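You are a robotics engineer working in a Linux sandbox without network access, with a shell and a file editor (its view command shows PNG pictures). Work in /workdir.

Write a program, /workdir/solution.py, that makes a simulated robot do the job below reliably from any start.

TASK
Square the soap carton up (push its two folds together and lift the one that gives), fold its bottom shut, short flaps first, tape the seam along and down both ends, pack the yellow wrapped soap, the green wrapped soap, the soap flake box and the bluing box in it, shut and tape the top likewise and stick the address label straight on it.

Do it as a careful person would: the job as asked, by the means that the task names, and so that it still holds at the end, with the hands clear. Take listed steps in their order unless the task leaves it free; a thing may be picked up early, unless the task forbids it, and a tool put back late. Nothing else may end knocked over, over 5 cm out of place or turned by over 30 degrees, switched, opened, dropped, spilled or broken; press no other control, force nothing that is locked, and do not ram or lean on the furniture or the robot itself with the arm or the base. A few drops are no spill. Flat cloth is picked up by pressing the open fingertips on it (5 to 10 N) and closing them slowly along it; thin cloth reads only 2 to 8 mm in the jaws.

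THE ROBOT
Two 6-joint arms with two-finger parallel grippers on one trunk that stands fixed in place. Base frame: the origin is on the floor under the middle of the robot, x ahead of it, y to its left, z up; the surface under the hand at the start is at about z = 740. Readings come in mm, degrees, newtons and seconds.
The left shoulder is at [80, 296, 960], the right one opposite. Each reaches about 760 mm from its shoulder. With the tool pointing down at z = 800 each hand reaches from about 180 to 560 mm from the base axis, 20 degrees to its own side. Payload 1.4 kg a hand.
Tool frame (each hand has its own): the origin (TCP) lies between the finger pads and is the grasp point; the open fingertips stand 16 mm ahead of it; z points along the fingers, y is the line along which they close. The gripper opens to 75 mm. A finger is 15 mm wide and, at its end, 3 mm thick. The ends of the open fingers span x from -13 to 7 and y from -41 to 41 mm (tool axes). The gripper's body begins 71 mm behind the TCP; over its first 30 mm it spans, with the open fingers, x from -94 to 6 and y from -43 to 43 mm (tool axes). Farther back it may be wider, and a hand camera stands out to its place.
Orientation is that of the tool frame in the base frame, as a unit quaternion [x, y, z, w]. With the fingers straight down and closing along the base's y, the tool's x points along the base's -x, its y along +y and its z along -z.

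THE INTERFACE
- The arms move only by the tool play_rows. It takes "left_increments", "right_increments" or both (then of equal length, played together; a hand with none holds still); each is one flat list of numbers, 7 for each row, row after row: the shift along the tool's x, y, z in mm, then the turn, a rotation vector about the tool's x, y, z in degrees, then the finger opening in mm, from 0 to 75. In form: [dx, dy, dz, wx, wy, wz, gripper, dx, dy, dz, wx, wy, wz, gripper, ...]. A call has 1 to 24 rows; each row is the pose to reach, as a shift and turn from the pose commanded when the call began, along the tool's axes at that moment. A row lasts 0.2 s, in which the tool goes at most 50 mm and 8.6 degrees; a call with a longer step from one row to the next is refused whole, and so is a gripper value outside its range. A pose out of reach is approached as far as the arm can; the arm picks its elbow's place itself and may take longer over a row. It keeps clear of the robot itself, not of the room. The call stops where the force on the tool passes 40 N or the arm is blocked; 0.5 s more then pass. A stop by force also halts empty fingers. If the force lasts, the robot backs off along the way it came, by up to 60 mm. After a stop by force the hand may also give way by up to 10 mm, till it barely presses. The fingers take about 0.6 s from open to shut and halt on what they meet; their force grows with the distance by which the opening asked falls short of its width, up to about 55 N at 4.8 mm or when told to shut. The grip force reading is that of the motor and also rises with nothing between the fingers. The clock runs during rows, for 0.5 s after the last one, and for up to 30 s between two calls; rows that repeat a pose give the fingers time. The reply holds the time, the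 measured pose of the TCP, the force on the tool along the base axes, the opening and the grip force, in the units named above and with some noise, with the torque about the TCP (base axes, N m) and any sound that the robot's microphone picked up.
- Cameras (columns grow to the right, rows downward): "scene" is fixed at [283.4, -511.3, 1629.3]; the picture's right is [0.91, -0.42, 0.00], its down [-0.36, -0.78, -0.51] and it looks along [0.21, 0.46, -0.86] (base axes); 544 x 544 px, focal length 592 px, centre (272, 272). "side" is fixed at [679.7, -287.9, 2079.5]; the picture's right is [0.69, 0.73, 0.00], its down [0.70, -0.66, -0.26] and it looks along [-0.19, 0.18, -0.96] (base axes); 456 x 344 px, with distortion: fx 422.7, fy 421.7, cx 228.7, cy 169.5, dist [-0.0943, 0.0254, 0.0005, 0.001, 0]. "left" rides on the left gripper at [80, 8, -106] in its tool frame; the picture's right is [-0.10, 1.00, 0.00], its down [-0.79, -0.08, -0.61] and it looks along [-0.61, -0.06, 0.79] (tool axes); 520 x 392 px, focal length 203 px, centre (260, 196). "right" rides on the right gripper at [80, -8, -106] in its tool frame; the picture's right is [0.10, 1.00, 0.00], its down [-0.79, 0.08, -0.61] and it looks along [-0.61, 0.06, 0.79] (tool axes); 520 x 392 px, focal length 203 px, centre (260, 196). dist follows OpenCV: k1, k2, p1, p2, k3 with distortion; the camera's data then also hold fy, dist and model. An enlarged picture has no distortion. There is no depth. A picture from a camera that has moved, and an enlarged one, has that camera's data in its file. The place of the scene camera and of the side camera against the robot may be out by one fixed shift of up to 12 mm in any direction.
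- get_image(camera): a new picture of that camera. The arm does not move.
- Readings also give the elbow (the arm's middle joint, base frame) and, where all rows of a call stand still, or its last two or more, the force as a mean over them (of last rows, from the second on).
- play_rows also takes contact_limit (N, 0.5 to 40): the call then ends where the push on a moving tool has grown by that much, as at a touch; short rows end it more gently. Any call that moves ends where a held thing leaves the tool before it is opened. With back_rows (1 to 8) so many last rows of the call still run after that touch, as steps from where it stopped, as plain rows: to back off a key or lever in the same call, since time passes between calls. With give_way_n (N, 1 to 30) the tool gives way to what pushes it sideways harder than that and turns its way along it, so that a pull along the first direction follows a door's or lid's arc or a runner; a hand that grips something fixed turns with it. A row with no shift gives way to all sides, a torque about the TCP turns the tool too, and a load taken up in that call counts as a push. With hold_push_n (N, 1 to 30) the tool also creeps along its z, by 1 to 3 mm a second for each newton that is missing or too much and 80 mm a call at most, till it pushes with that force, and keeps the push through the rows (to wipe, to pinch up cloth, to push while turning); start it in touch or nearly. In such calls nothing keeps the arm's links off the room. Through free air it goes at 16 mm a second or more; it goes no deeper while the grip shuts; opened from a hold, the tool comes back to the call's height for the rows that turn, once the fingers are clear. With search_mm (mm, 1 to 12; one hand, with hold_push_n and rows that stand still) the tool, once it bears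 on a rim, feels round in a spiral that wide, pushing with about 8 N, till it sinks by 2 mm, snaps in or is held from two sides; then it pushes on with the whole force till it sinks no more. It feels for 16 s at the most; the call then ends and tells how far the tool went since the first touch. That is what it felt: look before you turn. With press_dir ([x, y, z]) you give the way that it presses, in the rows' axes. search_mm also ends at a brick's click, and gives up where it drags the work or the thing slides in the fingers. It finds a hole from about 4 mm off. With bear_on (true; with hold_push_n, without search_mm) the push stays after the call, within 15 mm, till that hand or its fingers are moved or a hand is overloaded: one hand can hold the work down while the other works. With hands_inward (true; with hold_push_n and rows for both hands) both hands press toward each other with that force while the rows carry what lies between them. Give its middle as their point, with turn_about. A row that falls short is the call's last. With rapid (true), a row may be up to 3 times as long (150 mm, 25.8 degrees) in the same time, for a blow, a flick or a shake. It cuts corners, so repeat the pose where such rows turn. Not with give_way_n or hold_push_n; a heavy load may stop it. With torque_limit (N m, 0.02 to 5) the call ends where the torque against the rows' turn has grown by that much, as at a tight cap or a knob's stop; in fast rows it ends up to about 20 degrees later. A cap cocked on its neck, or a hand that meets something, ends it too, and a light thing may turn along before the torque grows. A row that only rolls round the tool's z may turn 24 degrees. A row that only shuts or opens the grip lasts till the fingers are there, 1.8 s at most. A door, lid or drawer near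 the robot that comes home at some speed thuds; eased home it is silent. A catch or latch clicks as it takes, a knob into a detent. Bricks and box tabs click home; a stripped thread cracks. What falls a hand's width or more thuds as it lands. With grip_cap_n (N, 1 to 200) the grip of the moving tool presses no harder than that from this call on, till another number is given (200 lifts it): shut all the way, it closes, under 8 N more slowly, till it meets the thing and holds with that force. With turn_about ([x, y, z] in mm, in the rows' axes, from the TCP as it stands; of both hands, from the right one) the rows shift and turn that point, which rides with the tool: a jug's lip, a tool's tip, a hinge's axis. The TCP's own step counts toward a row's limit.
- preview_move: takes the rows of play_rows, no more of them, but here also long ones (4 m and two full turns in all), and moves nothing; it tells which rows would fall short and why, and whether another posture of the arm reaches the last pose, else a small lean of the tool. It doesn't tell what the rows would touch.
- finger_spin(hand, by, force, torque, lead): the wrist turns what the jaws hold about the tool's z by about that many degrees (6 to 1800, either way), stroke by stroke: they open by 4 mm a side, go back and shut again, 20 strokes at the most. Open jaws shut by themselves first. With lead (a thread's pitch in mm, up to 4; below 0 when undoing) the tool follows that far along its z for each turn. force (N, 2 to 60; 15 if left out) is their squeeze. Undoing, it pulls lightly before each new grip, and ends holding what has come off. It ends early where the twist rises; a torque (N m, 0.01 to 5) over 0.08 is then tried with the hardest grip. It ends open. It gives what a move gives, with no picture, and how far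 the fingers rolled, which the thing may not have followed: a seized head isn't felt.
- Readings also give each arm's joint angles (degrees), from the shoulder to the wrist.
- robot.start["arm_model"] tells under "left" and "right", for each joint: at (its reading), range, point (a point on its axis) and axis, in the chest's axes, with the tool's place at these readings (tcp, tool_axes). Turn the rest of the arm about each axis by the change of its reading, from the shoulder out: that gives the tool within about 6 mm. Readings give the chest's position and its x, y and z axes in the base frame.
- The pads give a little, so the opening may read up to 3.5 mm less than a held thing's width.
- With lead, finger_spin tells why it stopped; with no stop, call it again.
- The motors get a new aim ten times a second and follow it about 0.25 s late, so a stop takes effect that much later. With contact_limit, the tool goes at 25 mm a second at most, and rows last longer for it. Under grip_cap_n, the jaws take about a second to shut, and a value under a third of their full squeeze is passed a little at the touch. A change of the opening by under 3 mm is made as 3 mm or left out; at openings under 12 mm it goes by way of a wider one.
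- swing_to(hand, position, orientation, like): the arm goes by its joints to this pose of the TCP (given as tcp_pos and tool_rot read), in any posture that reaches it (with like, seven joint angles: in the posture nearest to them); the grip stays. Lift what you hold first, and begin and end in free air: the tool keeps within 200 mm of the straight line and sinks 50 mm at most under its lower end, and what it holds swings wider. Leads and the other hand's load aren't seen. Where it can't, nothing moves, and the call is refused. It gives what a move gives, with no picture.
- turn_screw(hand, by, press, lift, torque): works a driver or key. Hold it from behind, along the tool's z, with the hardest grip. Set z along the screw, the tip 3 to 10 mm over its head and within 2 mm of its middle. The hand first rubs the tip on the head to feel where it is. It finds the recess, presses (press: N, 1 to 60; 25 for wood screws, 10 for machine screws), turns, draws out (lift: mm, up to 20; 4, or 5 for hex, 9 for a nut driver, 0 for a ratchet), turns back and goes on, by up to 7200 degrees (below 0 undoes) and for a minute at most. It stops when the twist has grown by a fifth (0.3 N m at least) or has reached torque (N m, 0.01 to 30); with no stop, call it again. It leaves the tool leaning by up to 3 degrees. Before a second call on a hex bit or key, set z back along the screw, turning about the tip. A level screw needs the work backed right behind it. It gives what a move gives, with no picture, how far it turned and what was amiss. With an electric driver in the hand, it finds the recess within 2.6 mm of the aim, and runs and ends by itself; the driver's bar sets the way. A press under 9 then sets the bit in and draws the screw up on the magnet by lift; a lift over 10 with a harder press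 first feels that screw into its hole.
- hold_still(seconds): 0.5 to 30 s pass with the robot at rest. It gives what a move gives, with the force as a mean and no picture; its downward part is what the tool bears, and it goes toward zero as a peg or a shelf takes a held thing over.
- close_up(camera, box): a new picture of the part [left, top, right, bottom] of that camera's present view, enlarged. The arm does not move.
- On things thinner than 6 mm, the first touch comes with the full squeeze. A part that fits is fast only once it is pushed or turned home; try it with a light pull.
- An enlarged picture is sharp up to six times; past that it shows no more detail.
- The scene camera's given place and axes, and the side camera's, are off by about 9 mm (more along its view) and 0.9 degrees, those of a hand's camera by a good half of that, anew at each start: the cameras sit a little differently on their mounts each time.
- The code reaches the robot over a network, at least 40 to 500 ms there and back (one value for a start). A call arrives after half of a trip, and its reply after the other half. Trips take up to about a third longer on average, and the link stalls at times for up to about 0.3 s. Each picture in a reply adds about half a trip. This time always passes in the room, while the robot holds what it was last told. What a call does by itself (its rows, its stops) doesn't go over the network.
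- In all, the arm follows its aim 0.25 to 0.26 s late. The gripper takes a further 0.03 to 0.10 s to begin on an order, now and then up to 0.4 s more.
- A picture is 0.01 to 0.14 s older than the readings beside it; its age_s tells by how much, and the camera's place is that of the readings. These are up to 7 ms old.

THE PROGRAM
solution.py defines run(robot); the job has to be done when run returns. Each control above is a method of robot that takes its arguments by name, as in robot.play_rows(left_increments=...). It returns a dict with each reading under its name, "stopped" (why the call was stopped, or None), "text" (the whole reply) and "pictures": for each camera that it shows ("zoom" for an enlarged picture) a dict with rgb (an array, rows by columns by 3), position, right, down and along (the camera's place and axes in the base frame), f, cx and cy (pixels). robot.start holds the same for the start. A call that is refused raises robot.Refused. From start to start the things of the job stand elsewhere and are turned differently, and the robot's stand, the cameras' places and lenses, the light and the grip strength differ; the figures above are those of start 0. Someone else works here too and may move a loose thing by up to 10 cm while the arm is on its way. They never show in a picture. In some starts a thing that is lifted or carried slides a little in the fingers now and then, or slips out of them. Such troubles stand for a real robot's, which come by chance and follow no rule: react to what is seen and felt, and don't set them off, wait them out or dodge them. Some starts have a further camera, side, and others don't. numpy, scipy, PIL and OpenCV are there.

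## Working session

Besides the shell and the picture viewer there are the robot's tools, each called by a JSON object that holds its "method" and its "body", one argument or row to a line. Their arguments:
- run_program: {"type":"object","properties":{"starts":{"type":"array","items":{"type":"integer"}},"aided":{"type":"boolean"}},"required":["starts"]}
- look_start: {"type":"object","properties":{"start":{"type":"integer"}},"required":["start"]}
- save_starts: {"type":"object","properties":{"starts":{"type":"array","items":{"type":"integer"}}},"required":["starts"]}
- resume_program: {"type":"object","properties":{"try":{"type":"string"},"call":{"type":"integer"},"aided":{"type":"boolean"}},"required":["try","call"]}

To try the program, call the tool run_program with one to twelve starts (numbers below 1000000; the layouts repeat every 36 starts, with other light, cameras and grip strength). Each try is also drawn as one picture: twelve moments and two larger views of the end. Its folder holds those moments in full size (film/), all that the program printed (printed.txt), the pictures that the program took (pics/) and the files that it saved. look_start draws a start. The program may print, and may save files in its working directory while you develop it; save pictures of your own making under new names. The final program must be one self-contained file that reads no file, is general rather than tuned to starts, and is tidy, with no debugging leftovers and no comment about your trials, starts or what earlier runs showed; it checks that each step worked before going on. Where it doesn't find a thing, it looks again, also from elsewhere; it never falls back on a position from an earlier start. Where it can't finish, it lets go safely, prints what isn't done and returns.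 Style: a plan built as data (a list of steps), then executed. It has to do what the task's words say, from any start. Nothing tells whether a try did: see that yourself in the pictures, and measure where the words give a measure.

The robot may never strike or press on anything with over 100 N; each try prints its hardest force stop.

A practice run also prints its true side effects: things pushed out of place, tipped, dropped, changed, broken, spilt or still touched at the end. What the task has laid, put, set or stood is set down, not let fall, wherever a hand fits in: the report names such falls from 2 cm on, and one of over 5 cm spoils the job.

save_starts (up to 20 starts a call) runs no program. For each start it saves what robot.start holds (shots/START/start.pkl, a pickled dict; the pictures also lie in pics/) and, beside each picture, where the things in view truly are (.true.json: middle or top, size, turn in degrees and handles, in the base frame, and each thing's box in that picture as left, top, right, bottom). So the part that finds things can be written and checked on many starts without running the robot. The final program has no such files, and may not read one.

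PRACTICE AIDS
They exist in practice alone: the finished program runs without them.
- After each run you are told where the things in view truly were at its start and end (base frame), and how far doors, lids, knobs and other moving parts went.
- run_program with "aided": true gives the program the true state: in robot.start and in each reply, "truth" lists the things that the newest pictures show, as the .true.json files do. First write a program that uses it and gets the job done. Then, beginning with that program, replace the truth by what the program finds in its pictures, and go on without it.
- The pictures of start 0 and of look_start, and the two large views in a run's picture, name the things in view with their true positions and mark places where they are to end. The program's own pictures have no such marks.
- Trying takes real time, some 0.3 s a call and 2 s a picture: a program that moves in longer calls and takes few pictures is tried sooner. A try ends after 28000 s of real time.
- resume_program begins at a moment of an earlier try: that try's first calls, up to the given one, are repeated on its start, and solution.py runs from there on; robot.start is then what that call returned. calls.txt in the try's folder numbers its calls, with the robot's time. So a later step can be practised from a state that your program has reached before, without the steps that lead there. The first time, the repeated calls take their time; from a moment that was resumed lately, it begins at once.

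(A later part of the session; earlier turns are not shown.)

```bash
cd /workdir; cat src/j_job.py; cat src/m_turn.py; cat dev/dbg.py; cat dev/opt.py
```

```text
# ---------------------------------------------------------------- what is known, and looking again

SURVEY = {"left": [(12, 5, 104, 66, 90, 10), (12, 8, 100, 62, 112, -55), (40, -2, 108, 62, 116, -80),
                   (20, 22, 80, 48, 80, -75), (8, 8, 116, 42, 56, 40), (20, 18, 86, 76, 72, 85)],
          "right": [(6, 5, 104, 66, 90, 5), (-12, 8, 100, 62, 112, -62), (14, -2, 108, 62, 118, -100),
                    (20, 22, 80, 48, 80, -75), (8, 8, 116, 42, 56, 40), (20, 18, 86, 76, 72, 85)]}
REST = {"left": forward("left", (-5, 2, 98, 72, 90, 0)), "right": forward("right", (-18, 2, 98, 72, 90, 0))}
GUN_BLOCKS = [span(Pose(), (-297, -160), (18, 42), (-29, 18)), span(Pose(), (-165, -52), (-5, 112), (-29, 29)),
              span(Pose(), (-60, 12), (-12, 35), (-29, 27))]
LOOKOUT = {"left": (345, 65, 1085, 100), "right": (255, -355, 952, 0)}
THING_MATCH, CARTON_MATCH, CLEAR_MATCH = 0.4, 0.16, 0.215


class Job:
    """The robot, and all that is known of the table and the things on it."""

    def __init__(self, robot):
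        self.rig = Rig(robot)
        self.table = self.carton = self.gun = self.gun_home = self.feeder = None
        self.goods, self.packed, self.clutter, self.mishaps = {}, {}, [], []
        self.square_at = self.route = self.work = self.zone = self.keeping = None
        self.holding, self.pressing, self.lost = {}, False, {}

    def things(self):
        """Blocks for each of the loose things on the table."""
        things = {name: [block] for name, block in self.goods.items()}
        if self.gun:
            things["gun"] = [block.moved(self.gun) for block in GUN_BLOCKS]
        if self.feeder:
            things["feeder"] = [FEEDER.moved(self.feeder), Block(self.feeder, LABEL)]
        if self.carton:
            things["carton"] = self.carton.blocks()
        carried = [name for name, _ in self.holding.values()]
        return {name: blocks for name, blocks in things.items() if name not in carried}

    def other_goods(self, name):
        return [good for other, good in {**self.goods, **self.packed}.items() if other != name and other not in self.lost]

    def take_up(self, hand, name, grasp, balls):
        self.holding[hand], self.rig.held[hand] = (name, grasp), placed(grasp.inv(), balls)

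    def let_be(self, hand, place):
        name, self.rig.held[hand] = self.holding.pop(hand)[0], NOTHING
        if name in GOODS:
            self.goods[name] = place
        if name == "gun":
            self.gun = place

    def obstacles(self, *without):
        return self.clutter + [b for name, blocks in self.things().items() if name not in without for b in blocks]

    def travel(self, goals, grips=None, **options):
        """Takes hands to their goals; an idle hand that would be in the way goes to rest."""
        for hand, goal in list(goals.items()):
            idle = OTHER[hand] not in goals and not (self.keeping or self.pressing)
            wanted = np.vstack([hand_balls(hand, p, 75, inverse(hand, p)) for p in (goal, goal.backed(-80))])
            if idle and balls_apart(wanted, self.rig.balls(OTHER[hand])).min() < 60:
                goals = {**goals, OTHER[hand]: REST[OTHER[hand]]}
        travel(self.rig, goals, self.obstacles(), grips, **options)


def look_round(job, postures=range(6)):
    """Views of the whole table from several postures of both arms."""
    views = []
    for k in postures:
        job.travel({h: forward(h, SURVEY[h][k]) for h in HANDS}, dict.fromkeys(HANDS, 75), rest=2)
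        views += [job.rig.look(camera) for camera in (CAMERAS if k == 1 else HANDS)]
    return views


def sure(found, least, what):
    pose, match = found
    if match < least:
        raise Trouble(f"the {what} is not to be seen")
    return pose


def survey(job):
    """Calibrates arms and cameras by views of the table, and finds all things in them."""
    rig = job.rig
    views = look_round(job)
    calibration = calibrate(views, rig.nominal_mounts)
    log('calibrated', calibration['good'], calibration['miss'])  # DEV
    if min(calibration["good"][h] for h in HANDS) < 150:
        raise Trouble("the cameras show too little of the table")
    rig.adopt(calibration)
    Stance.offsets = rig.offsets
    dump('survey.pkl', dict(views=[plain(v) for v in views], start=list(DEV.truth.values())))  # DEV
    middle = level_grid(np.arange(330, 640, 10.0), np.arange(-450, 250, 10.0), TABLE)
    for camera in CAMERAS:
        tints = [chroma(v.sample(v.rgb, middle))[v.sees(middle)] for v in views if v.camera == camera]
        rig.casts[camera] = np.median(np.vstack(tints), axis=0) - WOOD
    for view in views:
        view.cast = rig.casts[view.camera]
    table = job.table = Table(views)
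    for name in sorted(GOODS):
        job.goods[name] = sure(find_good(views, table, name, job.other_goods(name)), THING_MATCH, name)
    job.feeder = sure(find_label(views, table), THING_MATCH, "label")
    job.gun = job.gun_home = sure(find_gun(views, table), THING_MATCH - 0.1, "tape gun")
    job.carton = Carton(sure(find_flat(views, table), CARTON_MATCH, "carton"), 2.0)
    job.clutter = table.clutter(views, [b for blocks in job.things().values() for b in blocks])
    dev_survey(job, views)  # DEV


def stand_back(job, hands=HANDS):
    """Takes hands to where they look down on the carton and leave the scene camera's view of it free."""
    def pose(x):
        return Pose(x[:3], tool_axes(vec(*job.carton.pose.p[:2], TABLE + 50) - x[:3], (-1, 0, -1)) @ rz(x[3]))

    job.travel({h: pose(tune(lambda x: [Stance({h: pose(x)}, openings={h: 75})], LOOKOUT[h], (25, 25, 20, 20), job.obstacles())[0])
                for h in hands}, rest=2)


def see_carton(job, *flaps, reach=16, swing=5, widely=False):
    """Measures where the carton is and how the named upper flaps stand; gives how far it was off (mm).
    job.mishaps lists the other ways in which it may have come to lie."""
    before, screens = job.carton, job.obstacles("carton")[len(job.clutter):]

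    def fitted(guess, far, turned):
        sight = Sight(views, guess.pose.p, 250 + far, screens)
        seen = Carton(sight.fit(guess.model(), guess.pose, far, turned), guess.wall, guess.upper, guess.lower)
        loose_walls = seen.upper == seen.lower == OPEN and (job.mishaps or seen.wall > 10)
        if loose_walls:
            seen = fit_walls(sight, seen)
        for flap in flaps:
            seen.upper[flap] = flap_angle(sight, seen, flap)
        if flaps or loose_walls:
            seen.pose = sight.fit(seen.model(), seen.pose, 6, 1)
        return seen, sight.match(seen.model(), seen.pose) * (1.5 if seen.upper == seen.lower == SHUT else 1)

    for last_look in (bool(job.keeping or job.holding or job.pressing), True):
        views = job.rig.look_at(before.pose.p, 460 + 2 * reach)
        seen, match = fitted(before, reach, swing)
        if match < CLEAR_MATCH + 0.04 * bool(job.mishaps):
            log('   weak %.2f' % match)  # DEV
            searches = [(before, 112, 36)] + [(guess, 72, 20) for guess in job.mishaps]
            if widely and match < CARTON_MATCH:
                views = [job.rig.look(camera) for camera in CAMERAS]
                searches += [(guess, 200, 60) for guess in (before, *job.mishaps)]
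            other, fit = max((fitted(*search) for search in searches), key=lambda option: option[1])
            if fit > max(match + 0.03, CLEAR_MATCH - 0.02):
                seen, match = other, fit
        dev_carton(job, views, seen, match, flaps)  # DEV
        if match > (CLEAR_MATCH if job.mishaps and not last_look else CARTON_MATCH - 0.04 * (last_look and not job.mishaps)):
            job.carton, job.mishaps = seen, []
            return np.dot(before.pose.gap(seen.pose), (1, 2.5))
        if last_look:
            raise Trouble("the carton is not to be seen as it should stand")
        stand_back(job)


def fit_walls(sight, carton):
    """The open carton with the angle between its walls measured."""
    for step, count, reach, swing in ((3.0, 6, 24, 2.3), (1.5, 2, 4.5, 0.6)):
        options = [carton.sheared(wall) for wall in np.clip(carton.wall + step * np.arange(-count, count + 1), 2, 135)]
        models = [option.model() for option in options]
        for option, model in zip(options, models):
            option.pose = sight.best_near(model, option.pose, reach, swing, step)[0]
        carton = options[np.argmax([sight.match(m, o.pose, max(1.2, 0.7 * step)) for o, m in zip(options, models)])]
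    return carton


def flap_angle(sight, carton, flap):
    def score(angle, blur):
        return sight.scores(carton.flap_model(flap, angle), carton.pose, np.zeros((1, 3)), blur)[0]

    shut = flap in LONG_FLAPS and carton.upper[flap] == 90
    angles = np.arange(21 if shut else -15, 58 if flap in LONG_FLAPS else 121, 3.0)
    rough = max(angles, key=lambda a: score(a, 2.1) * (1.5 if abs(a - carton.upper[flap]) < 13 else 1))
    if shut and score(rough, 2.1) < max(20, 8 + 1.6 * score(90, 2.1)):
        return 90.0
    return max(rough + np.arange(-2, 3.0), key=lambda a: score(a, 1.2))


def approach(job, plan, grips, *flaps):
    """Takes hands to the start that plan() gives with its moves, again if the carton has moved meanwhile."""
    for _ in range(3):
        start, moves = plan()
        job.travel(start, grips, rest=1)
        if see_carton(job, *flaps) < 11:
            if any(job.rig.aim[h].gap(start[h])[0] > 10 for h in start):
                job.travel(start, grips, rest=1)
            return moves
    raise Trouble("the carton does not stay in place")


def see_close(job, model, guess, size, hand, least=THING_MATCH):
    """The pose of a thing that is about at guess, from a close look; None if it is not there."""
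    views = job.rig.look_at(guess.p, size + 120, ("scene", hand))
    pose, match = best_fit(views, model, [guess], size, 16, 16, job.carton.blocks())
    dev_thing(job, views, model, guess, pose, match)  # DEV
    return pose if match > least else None


def search(job, find, what):
    """Looks for a thing all over the table: from where the hands are, then from elsewhere."""
    found, match = find([job.rig.look(camera) for camera in CAMERAS], job.table)
    log('   searched', what, match)  # DEV
    if match > THING_MATCH + 0.1:
        return found
    return sure(find(look_round(job, (1, 3, 5)), job.table), THING_MATCH - 0.1, what)

# ---------------------------------------------------------------- turning the carton between two fingertips

def pinch_pose(axis, hand, x, gap=0.0):
    """Closed fingertips on a short wall, where the y of axis meets it."""
    slant, swing, roll = x
    normal, along = -SIDE[hand] * axis.R[:, 1], axis.R @ vec(sin(swing), 0, -cos(swing))
    axes = tool_axes(along * sin(slant) - normal * cos(slant), np.cross(axis.R[:, 1], along)) @ rz(-SIDE[hand] * roll)
    return touching(axes, axis.p + normal * (HALF_LENGTH + BOARD / 2), normal, gap)


def pinching(axis, hand, x, squeeze):
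    return pushing(hand, pinch_pose(axis, hand, x), squeeze * SIDE[hand] * axis.R[:, 1] + 0.6 * UP)


def pinch_evenly(rig, box, axis, leans, squeeze):
    """Pinches with the two fingertips right across from each other, or else the open carton would be sheared.
    Gives the shift of each hand's command that this took."""
    shifts = dict.fromkeys(HANDS, np.zeros(3))

    def poses(gap):
        return {h: pinch_pose(axis, h, leans[h], gap).shifted(shifts[h]) for h in HANDS}

    def misses():
        return {h: (rig.pose(h)(TIP) - pinch_pose(axis, h, leans[h])(TIP)) @ axis.R * (1, 0, 1) @ axis.R.T for h in HANDS}

    rig.both([poses(5)], step=12, rest=2)
    for attempt in range(4):
        shifts = {h: shifts[h] - (0.8 if attempt else 1) * miss for h, miss in misses().items()}
        rig.both([poses(8), poses(-3)] + [{h: pinching(axis, h, leans[h], squeeze).shifted(shifts[h]) for h in HANDS}], step=8, rest=1)
        log('  misses', *[miss @ axis.R for miss in misses().values()])  # DEV
        uneven = np.subtract(*misses().values()) @ box.R * (1, 0, 0.4)
        if np.linalg.norm(uneven) < (0.42 + 0.2 * attempt) * squeeze:
            return shifts
    raise Trouble("the fingertips do not meet the carton evenly")


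def carry(job, stages_of, result):
    """Pinches the carton and takes the pinch through stages (lists of axes), pausing after each for it to swing;
    then checks that it stands as the result should."""
    rig, squeeze = job.rig, 6.4 if result.lower == SHUT else 4.8

    def plan():
        stages, leans = stages_of(job.carton.pose), {}
        axes = [axis for stage in stages for axis in stage]
        keys = [(axes[0], 25), (axes[-1], 25), (axes[0], 0)] + [(stage[-1], 0) for stage in stages]
        for hand in HANDS:
            def stances(x):
                at_walls = [Stance({hand: pinch_pose(axis, hand, x, gap)}, [Block(axis, (330, 247, 330))]) for axis, gap in keys]
                return at_walls + [Stance({hand: pinching(axis, hand, x, 0.8 * squeeze)}, commanded=True) for axis, _ in keys[2:]]

            leans[hand], left = tune(stances, (52, 40, -18), (8, 25, 4), job.obstacles("carton"))
            log('  pinch', hand, leans[hand], round(left, 1))  # DEV
        return {h: pinch_pose(axes[0], h, leans[h], 25) for h in HANDS}, leans

    def apart(axis, gap, back=0.0):
        return {h: pinch_pose(axis, h, leans[h], gap).backed(back) for h in HANDS}

    leans = approach(job, plan, dict.fromkeys(HANDS, 0))
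    stages = stages_of(job.carton.pose)
    job.mishaps = [job.carton]
    shifts = pinch_evenly(rig, job.carton.pose, stages[0][0], leans, squeeze)
    dev_note(job, 'pinched')  # DEV
    job.mishaps += [Carton(lying(job.work, wall), wall, result.upper, result.lower) for wall in (88, 65)]
    job.carton = result
    for stage in stages:
        rig.both([{h: pinching(axis, h, leans[h], squeeze).shifted(shifts[h] / 2) for h in HANDS} for axis in stage], step=9, spin=3, rest=3)
        dev_note(job, 'carry')  # DEV
    rig.both([apart(stages[-1][-1], 25)], step=12, rest=1)
    rig.both([apart(stages[-1][-1], 25, 60)], step=30)
    stand_back(job)
    see_carton(job, reach=48, swing=14)
    if job.carton.lies() or job.carton.lower != result.lower:
        raise Trouble("the carton has slipped from the fingers")


def level_frame(box):
    """The frame on the table under the carton's middle, with its y along the carton's."""
    return Pose((*box.p[:2], TABLE), rz(heading(box.R[:, 1]) - 90))


def ahead(frame, *places):
    return [frame @ Pose((x, 0, z)) for x, z in places]


def at_work(job, lower):
    """The carton as it is to stand in the work place, on open or on shut flaps."""
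    return Carton(standing(*job.work.p[:2], heading(job.work.R[:, 0]), lower == SHUT), lower=lower)


def stand_up(job):
    """Lifted near its nearer end, the lying carton swings to hang by that end, and is set down so."""
    result = at_work(job, job.carton.lower)

    def stages(box):
        swing = ahead(level_frame(box), (-36, box.p[2] - TABLE - 5), (-24, 142), (4, 184), (34, 210))
        height = result.pose.p[2] - TABLE + 36
        over, *down = ahead(job.work, (12, 210), (12, height + 9), (-5, height - 3))
        return [swing, [swing[-1].towards(over, k) for k in np.linspace(0, 1, 6)], down]

    carry(job, stages, result)


def turn_bottom_up(job):
    if job.carton.lies():
        if abs(job.carton.wall - 90) > 9:
            square_up(job)
        stand_up(job)
    bring_to_work(job, 42, 16)


def turn_upright(job):
    """Lifted low and off its middle, the carton swings most of the way over, and is laid on its bottom."""
    def stages(box):
        start = ahead(level_frame(box), (-19, box.p[2] - TABLE - 35), (-19, box.p[2] - TABLE - 15))
        return [start + ahead(job.work, (-5, 145), (0, 180)), ahead(job.work, (-45, 178), (-55, 160)),
                ahead(job.work, (-50, 137), (-15, 132), (12, 114), (32, 87), (19, 87))]

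    if job.carton.lies():
        stand_up(job)
    elif job.carton.lower == OPEN:
        carry(job, stages, at_work(job, SHUT))
    bring_to_work(job)


def bring_to_work(job, near=26, straight=5.5):
    """Lifts the standing carton to the work place if it is off by more than so many mm or degrees."""
    def stages(box):
        height = box.p[2] - TABLE + 28
        start, goal = level_frame(box) @ Pose((0, 0, height)), job.work @ Pose((0, 0, height))
        return [[start] + [start.towards(goal, k).shifted(12 * UP) for k in np.linspace(0, 1, 5)] + [goal]]

    for attempt in range(3):
        far, turned = level_frame(job.carton.pose).gap(job.work)
        if far < near + 8 * attempt and turned < straight + attempt:
            return
        carry(job, stages, Carton(at_work(job, job.carton.lower).pose, job.carton.wall, job.carton.upper, job.carton.lower))
    raise Trouble("the carton does not come to stand in its place")

# ---- dev helpers
import pickle, time, os, glob, traceback
np.set_printoptions(linewidth=200, suppress=True, precision=1)
LOG = open('log.txt', 'w')
T0 = time.time()
class DEV: now = 0; mine = Pose(); truth = {}; last = 99; stop_on_trouble = 2; troubles = 0; n = 0; notes = True; calls = 0
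def log(*a): print(*a, file=LOG, flush=True)
def st(rig, tag=''):
    for h in HANDS:
        P = rig.pose(h); Aim = rig.aim[h]
        log(' ', tag, h[0], 't=%.0f' % rig.reply['time_s'], 'p', P.p, 'err', P.p - Aim.p, turn_of(P.R @ Aim.R.T), 'F', np.array(rig.reply[h + '_ft_force']), 'op', rig.opening(h), 'room %.0f' % rig.room(h, Aim))
def dev_lag(rig, h):
    lag = rig.told[h].gap(rig.read(h))[0]
    if lag > 53: log('   LAG', h[0], '%.0f' % lag, 'F %.1f' % np.linalg.norm(rig.reply[h + '_ft_force']), [f.name for f in traceback.extract_stack() if f.name not in ('follow', 'go', 'both', 'dev_lag')][-1])
def dump(name, x): pickle.dump(x, open(name, 'wb'))
def plain(v): return dict(rgb=v.rgb, camera=v.camera, f=v.f, centre=v.centre, told=(v.told.p, v.told.R), pose=(v.pose.p, v.pose.R), free=v.free, cast=v.cast, joints=getattr(v, 'joints', None))
def unplain(d):
    v = View.__new__(View); v.cast = np.zeros(3); v.__dict__.update(d); v.told = Pose(*d['told']); v.pose = Pose(*d['pose']); return v
class Spy:
    def __init__(self, robot):
        self._robot = robot; self.start = robot.start; self.Refused = robot.Refused; self.note(robot.start)
    def note(self, r):
        DEV.now = r.get('time_s', DEV.now)
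        if not r.get('pictures'): return
        T = r.get('truth') or []
        if isinstance(T, dict): T = T.get('things', T)
        for t in T:
            name = t['name'].replace('soap carton ', '')
            key = (name, tuple(np.round(np.array(t['centre']) / 25))) if name == 'wrapped soap' else (name,)
            DEV.truth[key] = dict(t, name=name, t=DEV.now)
    def __getattr__(self, name):
        def call(**k):
            r = getattr(self._robot, name)(**k); self.note(r); DEV.calls += 1
            return r
        return call
def fresh(age=6.0):
    D = {}
    for t in sorted(DEV.truth.values(), key=lambda t: -t['t']):
        if t['t'] > DEV.now - age:
            t = dict(t); name = t['name']
            if 'centre' in t: t['centre'] = DEV.mine(t['centre'])
            if 'axis' in t: t['axis'] = DEV.mine.R @ t['axis']
            if 'yaw' in t: t['yaw'] = t['yaw'] + heading(DEV.mine.R[:, 0])
            while name in D: name += "'"
            D[name] = t
    return D
def wall_angle(D):
    a = [t['now'] if 'back' not in k else 180 - t['now'] for k, t in D.items() if k.endswith('wall')]
    return a[0] if a else None
def box_of(D):
    us = [-np.array(t['axis']) for k, t in D.items() if k.endswith('wall')]
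    sg = {'front bottom flap': 1, 'front top flap': -1, 'back bottom flap': -1, 'back top flap': 1}
    vs = [s * np.array(D[k]['axis']) for k, s in sg.items() if k in D]
    if not us or not vs: return None
    u = unit(np.mean(us, 0)); v = unit(np.mean(vs, 0)); v = unit(v - u * (u @ v)); R = np.column_stack([u, v, np.cross(u, v)])
    a = wall_angle(D); d = R @ vec(0, -cos(a), sin(a)); n = R @ vec(0, sin(a), cos(a)); w = R[:, 2]
    offs = {'soap carton': -85 * d - 1.75 * w, 'back wall': 85 * d + 1.75 * w, 'left wall': 120 * v + 1.75 * n, 'right wall': -120 * v - 1.75 * n}
    return Pose(np.mean([np.array(D[k]['centre']) - o for k, o in offs.items() if k in D], 0), R)
def carton_truth(D=None):
    D = D or fresh(); K = box_of(D)
    fl = {''.join(w[0] for w in k.split()[:2]): round(t['now']) for k, t in sorted(D.items()) if 'flap' in k and "'" not in k and abs(t['now']) > 1}
    if K is None: return None, 'no truth %s' % fl if fl else ''
    return K, 'TRUE %s yaw %.1f top %s walls %s %s' % (K.p, heading(K.R[:, 1]) - 90, np.round(K.R[:, 0] * 100).astype(int), wall_angle(D), fl)
def overlay(v, model, pose, size, out=300):
    m = np.array(model.marks); m = m[~hidden(pose.inv()(v.pose.p), m[:, :3], model.blocks)]
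    c = v.project(pose(m[:, :3].mean(0))) if len(m) else v.centre; r = size / 2 * v.f / np.linalg.norm(pose.p - v.pose.p); k = out / 2 / r
    im = cv2.warpAffine(v.rgb, np.array([[k, 0, out / 2 - k * c[0]], [0, k, out / 2 - k * c[1]]]), (out, out), flags=cv2.INTER_CUBIC)
    for u, x in zip((v.project(pose(m[:, :3])) - c) * k + out / 2, m):
        if abs(u).max() < 2000: cv2.circle(im, tuple(int(round(a)) for a in u), 1, (0, 255, 255) if x[6] < 0 else (255, 255, 255) if x[7] > 0 else (0, 0, 0), -1)
    return im
def keep(job, kind, views, model, pose, size, **more):
    DEV.n += 1; name = 'v%04d_%s' % (job.rig.reply['time_s'], kind)
    if views:
        cv2.imwrite(name + '.png', np.hstack([overlay(v, model, pose, size) for v in views[:3]])[..., ::-1])
        pdump(name + '.pkl', dict(views=[plain(v) for v in views], pose=pose, truth=fresh(), obstacles=job.obstacles('carton')[len(job.clutter):], **more))
    return name
def nearest(D, names, p):
    c = [t for t in D.values() if t['name'] in names]
    return min(c, key=lambda t: np.linalg.norm(t['centre'] - p)) if c else None
GOOD_NAMES = ('wrapped soap', 'soap flake box', 'bluing box')
def dev_survey(job, views):
    D = fresh(999); pairs = []
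    for p, names in [(g.pose.p, GOOD_NAMES) for g in job.goods.values()] + [(job.feeder.p, ('address label',)), (job.gun((-141.5, 50.5, 0)), ('red tape gun',)), (job.carton.front().p, ('soap carton',))]:
        t = nearest(D, names, p)
        if t and np.linalg.norm((t['centre'] - p)[:2]) < 25: pairs.append((t['centre'][:2], p[:2]))
    log('  table', job.table.near, job.table.left, 'carton', job.carton.front().p, '%.1f' % heading(job.carton.front().R[:, 0]), 'gun', job.gun.p, '%.0f' % heading(job.gun.R[:, 0]), 'label', job.feeder.p, {k[:5]: g.pose.p[:2].round().tolist() for k, g in job.goods.items()})
    if len(pairs) > 2:
        a, b = map(np.array, zip(*pairs)); ca, cb = a.mean(0), b.mean(0); A, B = a - ca, b - cb
        ang = math.degrees(math.atan2((A[:, 0] * B[:, 1] - A[:, 1] * B[:, 0]).sum(), (A * B).sum()))
        DEV.mine = Pose(np.r_[cb, 0] - rz(ang) @ np.r_[ca, 0], rz(ang))
        log('  frame', DEV.mine.p, '%.2f' % ang, 'resid', np.linalg.norm(DEV.mine(np.c_[a, 0 * a[:, 0]])[:, :2] - b, axis=1))
def dev_carton(job, views, seen, match, flaps):
    name = keep(job, 'carton', views, seen.model(), seen.pose, 480, before=job.carton, seen=seen, flaps=flaps)
    K, text = carton_truth(); yaw = heading(seen.pose.R[:, 1]) - 90
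    err = 'err %s %.1f' % (seen.pose.p - K.p, wrap(yaw - heading(K.R[:, 1]) + 90)) if K else ''
    log('  %s m=%.2f' % (name, match), ''.join(v.camera[0] for v in views), seen.pose.p, '%.1f' % yaw, 'moved %.0f %.1f' % job.carton.pose.gap(seen.pose), 'wall %.0f' % seen.wall if seen.lies() else '', {f: int(seen.upper[f]) for f in flaps} or '', err, text)
def dev_thing(job, views, model, guess, pose, match):
    size = 2.2 * np.linalg.norm(model.marks[:, :3], axis=1).max() + 40
    name = keep(job, 'thing', views, model, pose, size, guess=guess, marks=model.marks, blocks=model.blocks, spacing=model.spacing, carton=job.carton); D = fresh(); err = ''
    if size > 350: P, names, yaw0 = pose @ Pose(-ROLL) @ Pose((-141.5, 50.5, 0)), ('red tape gun',), 0
    elif size > 220: P, names, yaw0 = pose, ('address label',), 90
    else: P, names, yaw0 = pose, GOOD_NAMES, 0
    t = nearest(D, names, P.p)
    if t: err = '%s err %s %.1f tilt %s' % (t['name'], P.p - t['centre'], wrap(heading(P.R[:, 0]) - t['yaw'] - yaw0, 180), t.get('tilt'))
    log('  %s m=%.2f' % (name, match), ''.join(v.camera[0] for v in views), pose.p, 'moved %.0f %.1f' % guess.gap(pose), err)
def dev_shot(job, size=520):
    if DEV.notes and job.carton: job.rig.look_at(job.carton.pose.p, size, ('scene',)); return True
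def dev_note(job, tag):
    st(job.rig, tag)
    if dev_shot(job): log('   ', tag, carton_truth(fresh(0.5))[1])
def dev_gun(job, tag):
    rig = job.rig; box = job.carton.pose; G = box.inv() @ rig.pose('right') @ job.holding['right'][1].inv()
    text = ''
    if tag in ('ready', 'mid', 'bottom', 'c0', 'c1', 'c2', 'cut') and dev_shot(job, 600):
        t = fresh(0.5).get('red tape gun'); text = carton_truth(fresh(0.5))[1]
        if t: text = 'gun err %s ' % (G((-141.5, 50.5, 0)) - box.inv()(t['centre'])) + text
    log('  gun', tag, 't=%.0f' % rig.reply['time_s'], G.p - (0, 0, 52.25), 'op', rig.opening('right'), ''.join(w[0] for w in rig.heard), text.split(' top ')[0])
class _P(pickle.Pickler):
    def persistent_id(self, o):
        if isinstance(o, type) and globals().get(o.__name__) is o and o.__name__ not in ('Rotation',): return ('c', o.__name__)
        if o is self.robot: return ('r',)
class _U(pickle.Unpickler):
    def persistent_load(self, pid): return globals()[pid[1]] if pid[0] == 'c' else self.robot
def pdump(name, x, robot=_P):
    with open(name, 'wb') as f:
        p = _P(f, 4); p.robot = robot; p.dump(x)
def pload(name, robot=0):
    u = _U(open(name, 'rb')); u.robot = robot; return u.load()
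def dev_done(job, number, what):
    rig = job.rig; rig.wait(0.5); r = rig.reply
    pdump('/workdir/dev/ck/%.2f_%d_%d.pkl' % (r['time_s'], r['left_tcp_pos'][0], r['right_tcp_pos'][0]), (what, job, DEV.mine, DEV.calls), rig.robot)
    log('DONE', number, what, 'call', DEV.calls, 't=%.1f real %.0f cpu %.0f' % (r['time_s'], time.time() - T0, time.process_time()))
def dev_start(job):
    robot = Spy(job.rig.robot); job.rig.robot = robot; r = robot.start; DEV.now = r['time_s']
    if r['time_s'] < 1: return job, 0
    def far(f):
        t, a, b = map(float, os.path.basename(f)[:-4].split('_'))
        return 5 * abs(t - r['time_s']) + abs(a - r['left_tcp_pos'][0]) + abs(b - r['right_tcp_pos'][0]) - os.path.getmtime(f) * 1e-9
    f = min(glob.glob('/workdir/dev/ck/*.pkl'), key=far); what, old, DEV.mine, DEV.calls = pload(f, robot); log('RESTORED', what, f)
    job.__dict__.update(old.__dict__); job.rig.reply = r; Stance.offsets = job.rig.offsets
    return job, [p[0] for p in PLAN].index(what) + 1
def dev_step(job, number, first, what):
    if first <= number <= DEV.last: log('---', number, what); return True
class Enough(BaseException): pass
def dev_trouble(job, what, trouble):
    log('TROUBLE', what, trouble, [(f.name, f.lineno) for f in traceback.extract_tb(trouble.__traceback__)][1:]); st(job.rig)
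    try: dev_shot(job, 800)
    except Exception: pass
    DEV.troubles += 1
    if DEV.troubles >= DEV.stop_on_trouble: raise Enough()
_Rig_init = Rig.__init__
def _init(self, robot):
    if 'scene' not in robot.start.get('pictures', {}): robot = type('R', (), dict(start=dict(robot.start, pictures={'scene': dict(rgb=np.zeros((8, 8, 3), np.uint8), f=1, cx=1, cy=1, position=(0, 0, 0), right=(1, 0, 0), down=(0, 1, 0), along=(0, 0, 1))}), real=robot))
    _Rig_init(self, robot); self.robot = getattr(robot, 'real', robot) if isinstance(robot, type) else robot
Rig.__init__ = _init
_run = run
def run(robot):
    try: _run(robot)
    except Enough: print('dev: stopped')
    except Exception: log(traceback.format_exc()); raise
DEV.stop_on_trouble = 8
```

```bash
cd /workdir; cat src/d_rig.py; cat src/e_plan.py; cat src/f_carton.py src/g_gun.py
```

```text
# ---------------------------------------------------------------- moving

class Trouble(Exception):
    """A step did not work out."""


def in_steps(start, goals, step, spin):
    """Rows of poses, by hand, through the goals, no more than step mm and spin degrees apart."""
    rows = []
    for goal in goals:
        far, turned = np.max([start[h].gap(goal[h]) for h in goal], axis=0)
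        count = max(1, int(np.ceil(max(far / step, turned / spin) - 1e-6)))
        rows += [{h: start[h].towards(goal[h], (i + 1) / count) for h in goal} for i in range(count)]
        start = goal
    return rows


class Rig:
    """The robot in true coordinates: corrects readings and commands by the calibration."""

    def __init__(self, robot):
        self.robot, self.reply = robot, robot.start
        self.offsets = {h: np.zeros(6) for h in HANDS}
        self.told = {h: self.read(h) for h in HANDS}
        self.aim = {h: self.pose(h) for h in HANDS}
        self.lead = {h: np.zeros(6) for h in HANDS}
        self.led = {h: inverse(h, self.aim[h]) for h in HANDS}
        self.grip = {h: float(np.clip(round(self.opening(h)), 0, 75)) for h in HANDS}
        self.nominal_mounts = {h: Pose((80, -8 * SIDE[h], -106), tool_axes(
            (-0.6097, 0.0597 * SIDE[h], 0.7902), (0.0974 * SIDE[h], 0.9953, 0))) for h in HANDS}
        self.mounts = dict(self.nominal_mounts)
        self.scene = View(robot.start["pictures"]["scene"], "scene")
        self.casts = dict.fromkeys(CAMERAS, np.zeros(3))
        self.held, self.unsure, self.heard = dict.fromkeys(HANDS, NOTHING), set(), []

    def read(self, hand):
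        return Pose(self.reply[hand + "_tcp_pos"], Rotation.from_quat(self.reply[hand + "_tool_rot"]).as_matrix())

    def opening(self, hand):
        return self.reply[hand + "_opening"]

    def to_true(self, hand, pose):
        q = inverse(hand, pose)
        return forward(hand, q + sag(q) + self.offsets[hand])

    def pose(self, hand):
        return self.to_true(hand, self.read(hand))

    def room(self, hand, pose):
        """Degrees that the joints have left to their ends at this pose."""
        q = inverse(hand, pose) - self.offsets[hand]
        return min((q - SAFE_RANGE[:, 0]).min(), (SAFE_RANGE[:, 1] - q).min())

    def adopt(self, calibration):
        self.offsets, self.mounts = calibration["offsets"], calibration["mounts"]
        self.scene.pose = nudged(self.scene.told, calibration["scene"])
        self.aim = {h: forward(h, self.led[h] + self.offsets[h]) for h in HANDS}

    def balls(self, hand):
        """Balls that cover the whole arm as it stands, with what it holds."""
        pose = self.pose(hand)
        q = inverse(hand, pose)
        return np.vstack([hand_balls(hand, pose, round(self.opening(hand)), q),
                          placed(arm_frames(hand, q)[0], UPPER_BALLS), placed(pose, self.held[hand])])

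    def look(self, camera, box=None):
        if box is None:
            picture = self.robot.get_image(camera=camera)["pictures"][camera]
        else:
            picture = self.robot.close_up(camera=camera, box=[int(v) for v in box])["pictures"]["zoom"]
        view = View(picture, camera, self.scene.pose)
        if camera in HANDS:
            tool = view.told @ self.nominal_mounts[camera].inv()
            view.joints = inverse(camera, tool)
            view.pose = self.to_true(camera, tool) @ self.mounts[camera]
        view.cast = self.casts[camera]
        view.mask_out(np.vstack([self.balls(h) for h in HANDS]))
        return view

    def look_at(self, place, size, cameras=CAMERAS):
        """Views of the space this wide around a place, from those of the cameras that have it before them."""
        views = []
        for camera in cameras:
            if camera in HANDS:
                pose, f, frame = self.pose(camera) @ self.mounts[camera], 203, vec(520, 392)
            else:
                pose, f, frame = self.scene.pose, self.scene.f, 2 * self.scene.centre
            local = pose.inv()(place)
            depth = max(local[2], 1)
            middle, half = frame / 2 + f * local[:2] / depth, frame / frame[1] * f * size / 2 / depth
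            if local[2] > 40 and (np.abs(middle - frame / 2) < frame / 2 + 0.4 * half).all():
                low = np.clip(middle - half, 0, frame - 2 * half)
                views.append(self.look(camera, (*low, *low + 2 * half) if half[1] < 0.4 * frame[1] else None))
        return views

    def command(self, hand, pose):
        """The pose to ask for, with the joints led on by as much as their friction holds them back."""
        q = inverse(hand, pose) - self.offsets[hand]
        self.lead[hand] = np.clip(self.lead[hand] + 2.5 * (q - self.led[hand]), -FRICTION, FRICTION)
        self.led[hand] = q
        return forward(hand, np.clip(q - sag(q) + self.lead[hand], SAFE_RANGE[:, 0], SAFE_RANGE[:, 1]))

    def follow(self, paths, grips=None, step=35.0, spin=7.0, rest=0, may_stop=False, **options):
        """Leads one or both hands through lists of poses in step; tells whether they went the whole way."""
        grips = {h: float((grips or {}).get(h, self.grip[h])) for h in paths}
        goals = [{h: path[min(k, len(path) - 1)] for h, path in paths.items()}
                 for k in range(max(len(path) for path in paths.values()))]
        goals = in_steps(self.aim, goals, step, spin)
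        rows = in_steps(self.told, [{h: self.command(h, goal[h]) for h in paths} for goal in goals], 49.5, 8.5)
        rows += [rows[-1]] * rest
        self.grip.update(grips)
        for first in range(0, len(rows), 24):
            chunk, increments = rows[first:first + 24], {}
            for h in paths:
                shifts = [self.told[h].inv() @ row[h] for row in chunk]
                increments[h + "_increments"] = [float(v) for s in shifts for v in (*s.p, *turn_of(s.R), grips[h])]
            self.reply = self.robot.play_rows(**increments, **options)
            self.heard += re.findall(r"\w+", " ".join(re.findall(r"heard: (.*)", self.reply["text"])))
            short = re.search(r"(\w+) hand out of reach.*?row (\d+)", self.reply["text"])
            stopped = self.reply["stopped"] or short and short[0]
            if stopped: log('STOP', [l for l in self.reply["text"].split(chr(10)) if not l.startswith(('left_', 'right_', 'chest', 'time')) and 'allow a turn' not in l])  # DEV
            for h in paths:
                self.told[h], self.aim[h] = chunk[int(short[2]) - 1 if short else -1][h], goals[-1][h]
                dev_lag(self, h)  # DEV
                if stopped:
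                    self.aim[h] = self.to_true(h, self.told[h])
            for h in HANDS:
                if self.reply["stopped"] or short and short[1] == h:
                    self.told[h], self.aim[h] = self.read(h), self.pose(h)
                    self.unsure.add(h)
            if stopped and may_stop:
                return False
            if stopped:
                raise Trouble(f"stopped: {stopped}")
        return True

    def both(self, pairs, **options):
        """Leads both hands through a list of poses by hand."""
        self.follow({h: [pair[h] for pair in pairs] for h in HANDS}, **options)

    def wait(self, seconds):
        self.reply = self.robot.hold_still(seconds=seconds)

    def resync(self, hand):
        """In free air: sets the commanded pose anew, which a call that ended early leaves in doubt."""
        self.aim[hand] = self.pose(hand)
        self.told[hand] = told = self.command(hand, self.aim[hand])
        self.reply = self.robot.swing_to(hand=hand, position=told.p.tolist(), like=self.reply[hand + "_joint angles"],
                                         orientation=Rotation.from_matrix(told.R).as_quat().tolist())
        self.unsure.discard(hand)

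    def go(self, hand, *poses, grip=None, **options):
        self.follow({hand: poses}, None if grip is None else {hand: grip}, **options)

    def work_fingers(self, poses, grip, rest=3, **options):
        """Opens or shuts hands at these poses. A stop halts the fingers and lets both arms go slack, so they are told again."""
        aims, grips = {**self.aim, **poses}, {**self.grip, **dict.fromkeys(poses, grip)}
        if not self.follow({h: [poses[h]] for h in poses}, grips, rest=rest, may_stop=True, **options):
            self.follow({h: [aims[h]] for h in HANDS}, grips, step=12, rest=rest, may_stop=True)

    def set_grip(self, hand, grip, rest=3, **options):
        self.work_fingers({hand: self.aim[hand]}, grip, rest, **options)

    def settle(self, hand, goal, within=1.5, tries=3):
        """Moves the command on until the hand itself stands at the goal."""
        for _ in range(tries):
            at = self.pose(hand)
            far, turned = at.gap(goal)
            aim = self.aim[hand]
            if max(far, turned) < within or aim.gap(at)[0] > 30:
                break
            self.go(hand, Pose(aim.p + 0.9 * (goal.p - at.p), turn(0.9 * turn_of(goal.R @ at.R.T)) @ aim.R), rest=1)

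# ---------------------------------------------------------------- choosing postures

class Stance:
    """Poses of one or both hands at one moment, with the work that their tips may touch.
    Poses that are only commanded, in order to press on something, need to clear nothing but the robot."""

    offsets = dict.fromkeys(HANDS, np.zeros(6))

    def __init__(self, poses, work=(), openings=None, held=(), others=(), commanded=False):
        self.poses, self.work, self.openings, self.held = poses, list(work), openings or {}, held
        self.others, self.commanded = list(others), commanded


COMFORT = vec(10, 10, 14, 10, 10, 12)


def own_clearances(hand, q, opening, balls):
    """Clearances to the robot's body: as they are, or as the robot reckons them by its readings if that is less."""
    room, read = clearances(balls, ROBOT), q - Stance.offsets[hand]
    if room.min() > 50:
        return room
    return np.minimum(room, 5 + clearances(hand_balls(hand, forward(hand, read), opening, read), ROBOT))


def strain(stance, obstacles):
    """How far joints and clearances fall short of what is comfortable; all zero if they don't."""
    parts, bodies = [], []
    for hand, pose in stance.poses.items():
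        q, opening = inverse(hand, pose), stance.openings.get(hand, 0)
        parts.append(1.5 * (COMFORT - np.minimum(q - SAFE_RANGE[:, 0], SAFE_RANGE[:, 1] - q)))
        bodies.append(hand_balls(hand, pose, opening, q))
        parts.append(14 - own_clearances(hand, q, opening, bodies[-1]))
        if stance.commanded:
            continue
        behind_tips = np.linalg.norm(gripper_balls(opening)[:, [0, 2]] - (0, 15), axis=1)
        wanted = np.r_[np.clip(0.2 * behind_tips - 3, -3, 12), np.full(9, 15)]
        parts.append(wanted - clearances(bodies[-1], stance.work + [TABLE_TOP]))
        parts.append(14 - clearances(bodies[-1], obstacles + stance.others))
    if len(stance.held):
        parts.append(10 - clearances(stance.held, obstacles + ROBOT))
        bodies[-1] = np.vstack([bodies[-1], stance.held])
    if len(bodies) == 2:
        parts.append(25 - balls_apart(*bodies))
    return np.maximum(np.concatenate(parts), 0)


def worst(stances, obstacles):
    return max(strain(stance, obstacles).max() for stance in stances)


def minimise(residuals, x, rounds=14, longest=1.5):
    """Damped Gauss-Newton steps on the sum of squares; gives the numbers and their residuals."""
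    now, damping = residuals(x), 1.0
    for _ in range(rounds):
        slopes = np.array([residuals(x + d) - now for d in 0.02 * np.eye(len(x))]).T / 0.02
        for _ in range(5):
            step = np.linalg.solve(slopes.T @ slopes + damping * np.eye(len(x)), -slopes.T @ now)
            step *= min(1.0, longest / (np.abs(step).max() + 1e-9))
            after = residuals(x + step)
            if after @ after < now @ now:
                break
            damping, longest = 5 * damping, 0.6 * np.abs(step).max()
        else:
            break
        gain, x, now, damping = now @ now - after @ after, x + step, after, damping / 3
        if gain < 0.3 + 0.01 * (now @ now):
            break
    return x, now


def tune(stances_of, usual, leeway, obstacles=(), starts=()):
    """The numbers near the usual ones for which all stances are comfortable, and the worst strain left."""
    usual, leeway, best = np.array(usual, float), np.array(leeway, float), None

    def residuals(x):
        return np.concatenate([2 * x] + [strain(s, list(obstacles)) for s in stances_of(usual + leeway * x)])

    for first in (usual, *starts):
        x, left = minimise(residuals, (np.array(first) - usual) / leeway)
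        if best is None or left @ left < best[0]:
            best = left @ left, usual + leeway * x, left[len(x):].max()
        if best[2] < 3:
            break
    return best[1:]


def leaning(frame, toward, left, spin):
    """Fingers down in a frame, the hand spun about them and then leant along its x and y."""
    return frame.R @ turn((-left, toward, 0)) @ rz(spin) @ DOWN


# ---------------------------------------------------------------- ways through free air

class Space:
    """Tells which joint angles of one arm keep clear of blocks and of the other arm."""

    def __init__(self, rig, hand, blocks, other, opening, held):
        self.hand, self.blocks, self.other = hand, list(blocks) + ROBOT + [TABLE_TOP], other
        self.opening, self.held = opening, held
        self.low, self.high = (SAFE_RANGE + rig.offsets[hand][:, None] + (2, -2)).T
        self.ends = []

    def balls(self, q):
        pose = forward(self.hand, q)
        return np.vstack([hand_balls(self.hand, pose, self.opening, q), placed(pose, self.held)])

    def room(self, q):
        balls = self.balls(q)
        own = own_clearances(self.hand, q, self.opening, balls[:len(balls) - len(self.held)])
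        return min(clearances(balls, self.blocks).min(), own.min(), balls_apart(balls, self.other).min() - 8)

    def free(self, q):
        """Well clear, or near an end of the way and no closer to things than that end is."""
        return self.room(q) >= min([22] + [room - 1.5 + 0.7 * np.abs(q - end).max() for end, room in self.ends])

    def open_between(self, a, b):
        count = int(np.abs((b - a) * JOINT_REACH).sum() / 14) + 2
        return all(self.free(a + (b - a) * share) for share in (0.5 + 0.618 * np.arange(count)) % 1)

    def way(self, start, goal):
        """Joint angles from start to goal, by way of as few and as near postures as can be found."""
        self.ends = [(q, self.room(q)) for q in (start, goal)]
        if self.open_between(start, goal):
            return [start, goal]
        random = np.random.default_rng(0)
        trees = [[start]], [[goal]]
        for k in range(1500):
            mine, theirs = trees[k % 2], trees[1 - k % 2]
            stem = mine[random.integers(len(mine))]
            spread = random.choice([4, 10, 20]) * vec(0.7, 0.7, 0.7, 1.2, 1.2, 1.5)
            share = random.choice([0, 0.3, 0.5])
            q = np.clip(stem[-1] + share * (theirs[0][0] - stem[-1]) + random.normal(0, spread), self.low, self.high)
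            if self.free(q) and self.open_between(stem[-1], q):
                mine.append(stem + [q])
                for branch in sorted(theirs, key=lambda b: np.abs(b[-1] - q).sum())[:2]:
                    if self.open_between(q, branch[-1]):
                        return self.shortened((mine[-1] + branch[::-1])[::1 - 2 * (k % 2)])
        raise Trouble(f"no free way for the {self.hand} hand")

    def shortened(self, way):
        for _ in range(3):
            for i in range(len(way) - 2, 0, -1):
                if self.open_between(way[i - 1], way[i + 1]):
                    del way[i]
                    continue
                nearer = 0.6 * way[i] + 0.2 * (way[i - 1] + way[i + 1])
                if self.free(nearer) and all(self.open_between(nearer, way[j]) for j in (i - 1, i + 1)):
                    way[i] = nearer
        return way


JOINT_REACH = vec(6, 6, 5, 4, 3, 2)


def row_joints(hand, way, step):
    """Joint angles along a way, one row of motion apart."""
    rows = [way[0]]
    for a, b in zip(way, way[1:]):
        count = int(np.abs(b - a).max() / 0.8) + 1
        fine = [a + (b - a) * (i + 1) / count for i in range(count)]
        for q in fine[:-1]:
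            far, turned = forward(hand, rows[-1]).gap(forward(hand, q))
            if far > 0.8 * step or turned > step / 7:
                rows.append(q)
        rows.append(b)
    return rows


def travel(rig, goals, blocks, grips=None, step=44.0, rest=0):
    """Takes one or both hands through free air to their goals, together where that is safe."""
    grips = grips or {}
    for hand in rig.unsure & set(goals):
        rig.resync(hand)
    at = {h: inverse(h, rig.pose(h) if h not in goals else rig.aim[h]) for h in HANDS}
    spaces = {h: Space(rig, h, blocks, None, max(rig.grip[h], grips.get(h, 0)), rig.held[h]) for h in HANDS}
    ends = {h: inverse(h, goal) for h, goal in goals.items()}
    order = sorted(goals, key=lambda h: -balls_apart(spaces[h].balls(ends[h]), spaces[OTHER[h]].balls(at[OTHER[h]])).min())
    rows = {}
    for hand in order:
        if rig.room(hand, goals[hand]) < -2:
            raise Trouble(f"out of reach for the {hand} hand")
        spaces[hand].other = spaces[OTHER[hand]].balls(at[OTHER[hand]])
        rows[hand] = row_joints(hand, spaces[hand].way(at[hand], ends[hand]), step)
        at[hand] = ends[hand]
    if len(order) == 2:
        first, second = order
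        for wait in range(0, len(rows[first]) + 3, 3):
            later = rows[second][:1] * wait + rows[second]
            pairs = [(rows[first][min(k, len(rows[first]) - 1)], q) for k, q in enumerate(later + later[-1:] * len(rows[first]))]
            if all(balls_apart(spaces[first].balls(a), spaces[second].balls(b)).min() > 25 for a, b in pairs):
                break
        rows[second] = later
    rig.follow({h: [forward(h, q) for q in rows[h][1:]] for h in rows}, grips, step=49, spin=8.4, rest=rest)

# ---------------------------------------------------------------- the carton

BOARD, FLAP = 3.5, 86.0
HALF_LENGTH, HALF_WIDTH, SHORT_HINGE, LONG_HINGE = 121.75, 86.75, 47.0, 50.5
FLAPS = {"left": (0, 1), "right": (0, -1), "far": (1, 0), "near": (-1, 0)}
LONG_FLAPS = ("far", "near")


def flap_frame(box, flap, angle):
    """Frame on the hinge of an upper flap: x out of its outer face, z up the flap. box is the frame
    of the standing carton: in the middle of its walls, y along the seam to the left, z up."""
    x, y = FLAPS[flap]
    return box @ Pose((x * HALF_WIDTH, y * HALF_LENGTH, LONG_HINGE if x else SHORT_HINGE),
                      rz(heading((x, y))) @ ry(-angle))


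def carton_blocks(box, angles, solid=True):
    """The standing carton as blocks: its walls down to the table, and the upper flaps at these angles."""
    depth = box.p[2] - TABLE
    blocks = [Block(flap_frame(box, f, a) @ Pose((0, 0, FLAP / 2)), (BOARD, 233 if FLAPS[f][0] else 163, FLAP))
              for f, a in angles.items()]
    if solid:
        return blocks + [Block(box @ Pose((0, 0, (SHORT_HINGE - depth) / 2)), (177, 247, SHORT_HINGE + depth))]
    return blocks + [Block(flap_frame(box, f, 0) @ Pose((0, 0, -(depth + 50) / 2)),
                           (BOARD, 247 if FLAPS[f][0] else 177, depth + 50)) for f in FLAPS]


def fingertip(axes, normal, opening=0.0, side=0):
    """The point of a fingertip, in the tool frame, that meets a face with this outward normal."""
    return vec(0.5, side * (opening / 2 + 1), 13.5) - vec(6.5, 1.5, 2.5) * np.tanh(3 * axes.T @ normal)


def touching(axes, point, normal, gap=0.0, opening=0.0, side=0):
    return Pose(point + gap * normal - axes @ fingertip(axes, normal, opening, side), axes)


def on_flap(box, flap, angle, radius, along, axes, gap=0.0, opening=0.0, side=0):
    """The hand with a fingertip on the outer face of a flap; along counts toward the box's x or y."""
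    frame = flap_frame(box, flap, angle)
    point = frame((BOARD / 2, 0, radius)) + along * box.R[:, 1 if FLAPS[flap][0] else 0]
    return touching(axes, point, frame.R[:, 0], gap, opening, side)


def flap_push(box, flap, angle, radius):
    """The force that a flap takes, this far from its hinge, on its way to being shut."""
    moment = (290 if FLAPS[flap][0] else 205) * min(1.0, 0.1 + angle / 60)
    return -moment / radius * flap_frame(box, flap, angle).R[:, 0]


def blend(x, at, knots):
    """Numbers between rows of x, which hold at the knots."""
    return np.array([np.interp(at, knots, column) for column in np.reshape(x, (len(knots), -1)).T])

# ---------------------------------------------------------------- the tape gun

# Its frame: origin in the roller, x from the handle toward the roller, z up as it lies on the table.
ROLLER, ROLL, HANDLE_Y, GUN_WEIGHT, GUN_MIDDLE = 12.0, vec(-106, 58, 0), 30.0, 4.5, vec(-125, 50, 0)
GUN_BALLS = np.array([[0, 0, z, 12] for z in (-17, 0, 17)] + [[-11, 20, z, 6] for z in (-20, 0, 20)]
                     + [[ROLL[0] + 40 * cos(a), ROLL[1] + 40 * sin(a), z, 16] for a in range(0, 360, 40) for z in (-14, 14)]
                     + [[x, HANDLE_Y, 2, 16] for x in (-180, -215, -250, -284)]
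                     + [[x, 8, -24, 6] for x in (-30, -60, -90)], float)


def gun_grasp(back, tilt, flipped):
    """The hand on the handle, in the gun's frame; flipped, its camera looks from over the roll."""
    return Pose((-back, HANDLE_Y, -4), ry(-tilt) @ DOWN @ rz(180 * flipped))


def gun_at(box, along, height, rise):
    """The gun over the seam: roller at this place against the carton's top, handle raised by rise."""
    x = vec(0, -cos(rise), -sin(rise))
    return box @ Pose((0, along, LONG_HINGE + BOARD / 2 + height), np.column_stack([x, np.cross((-1, 0, 0), x), (-1, 0, 0)]))
```

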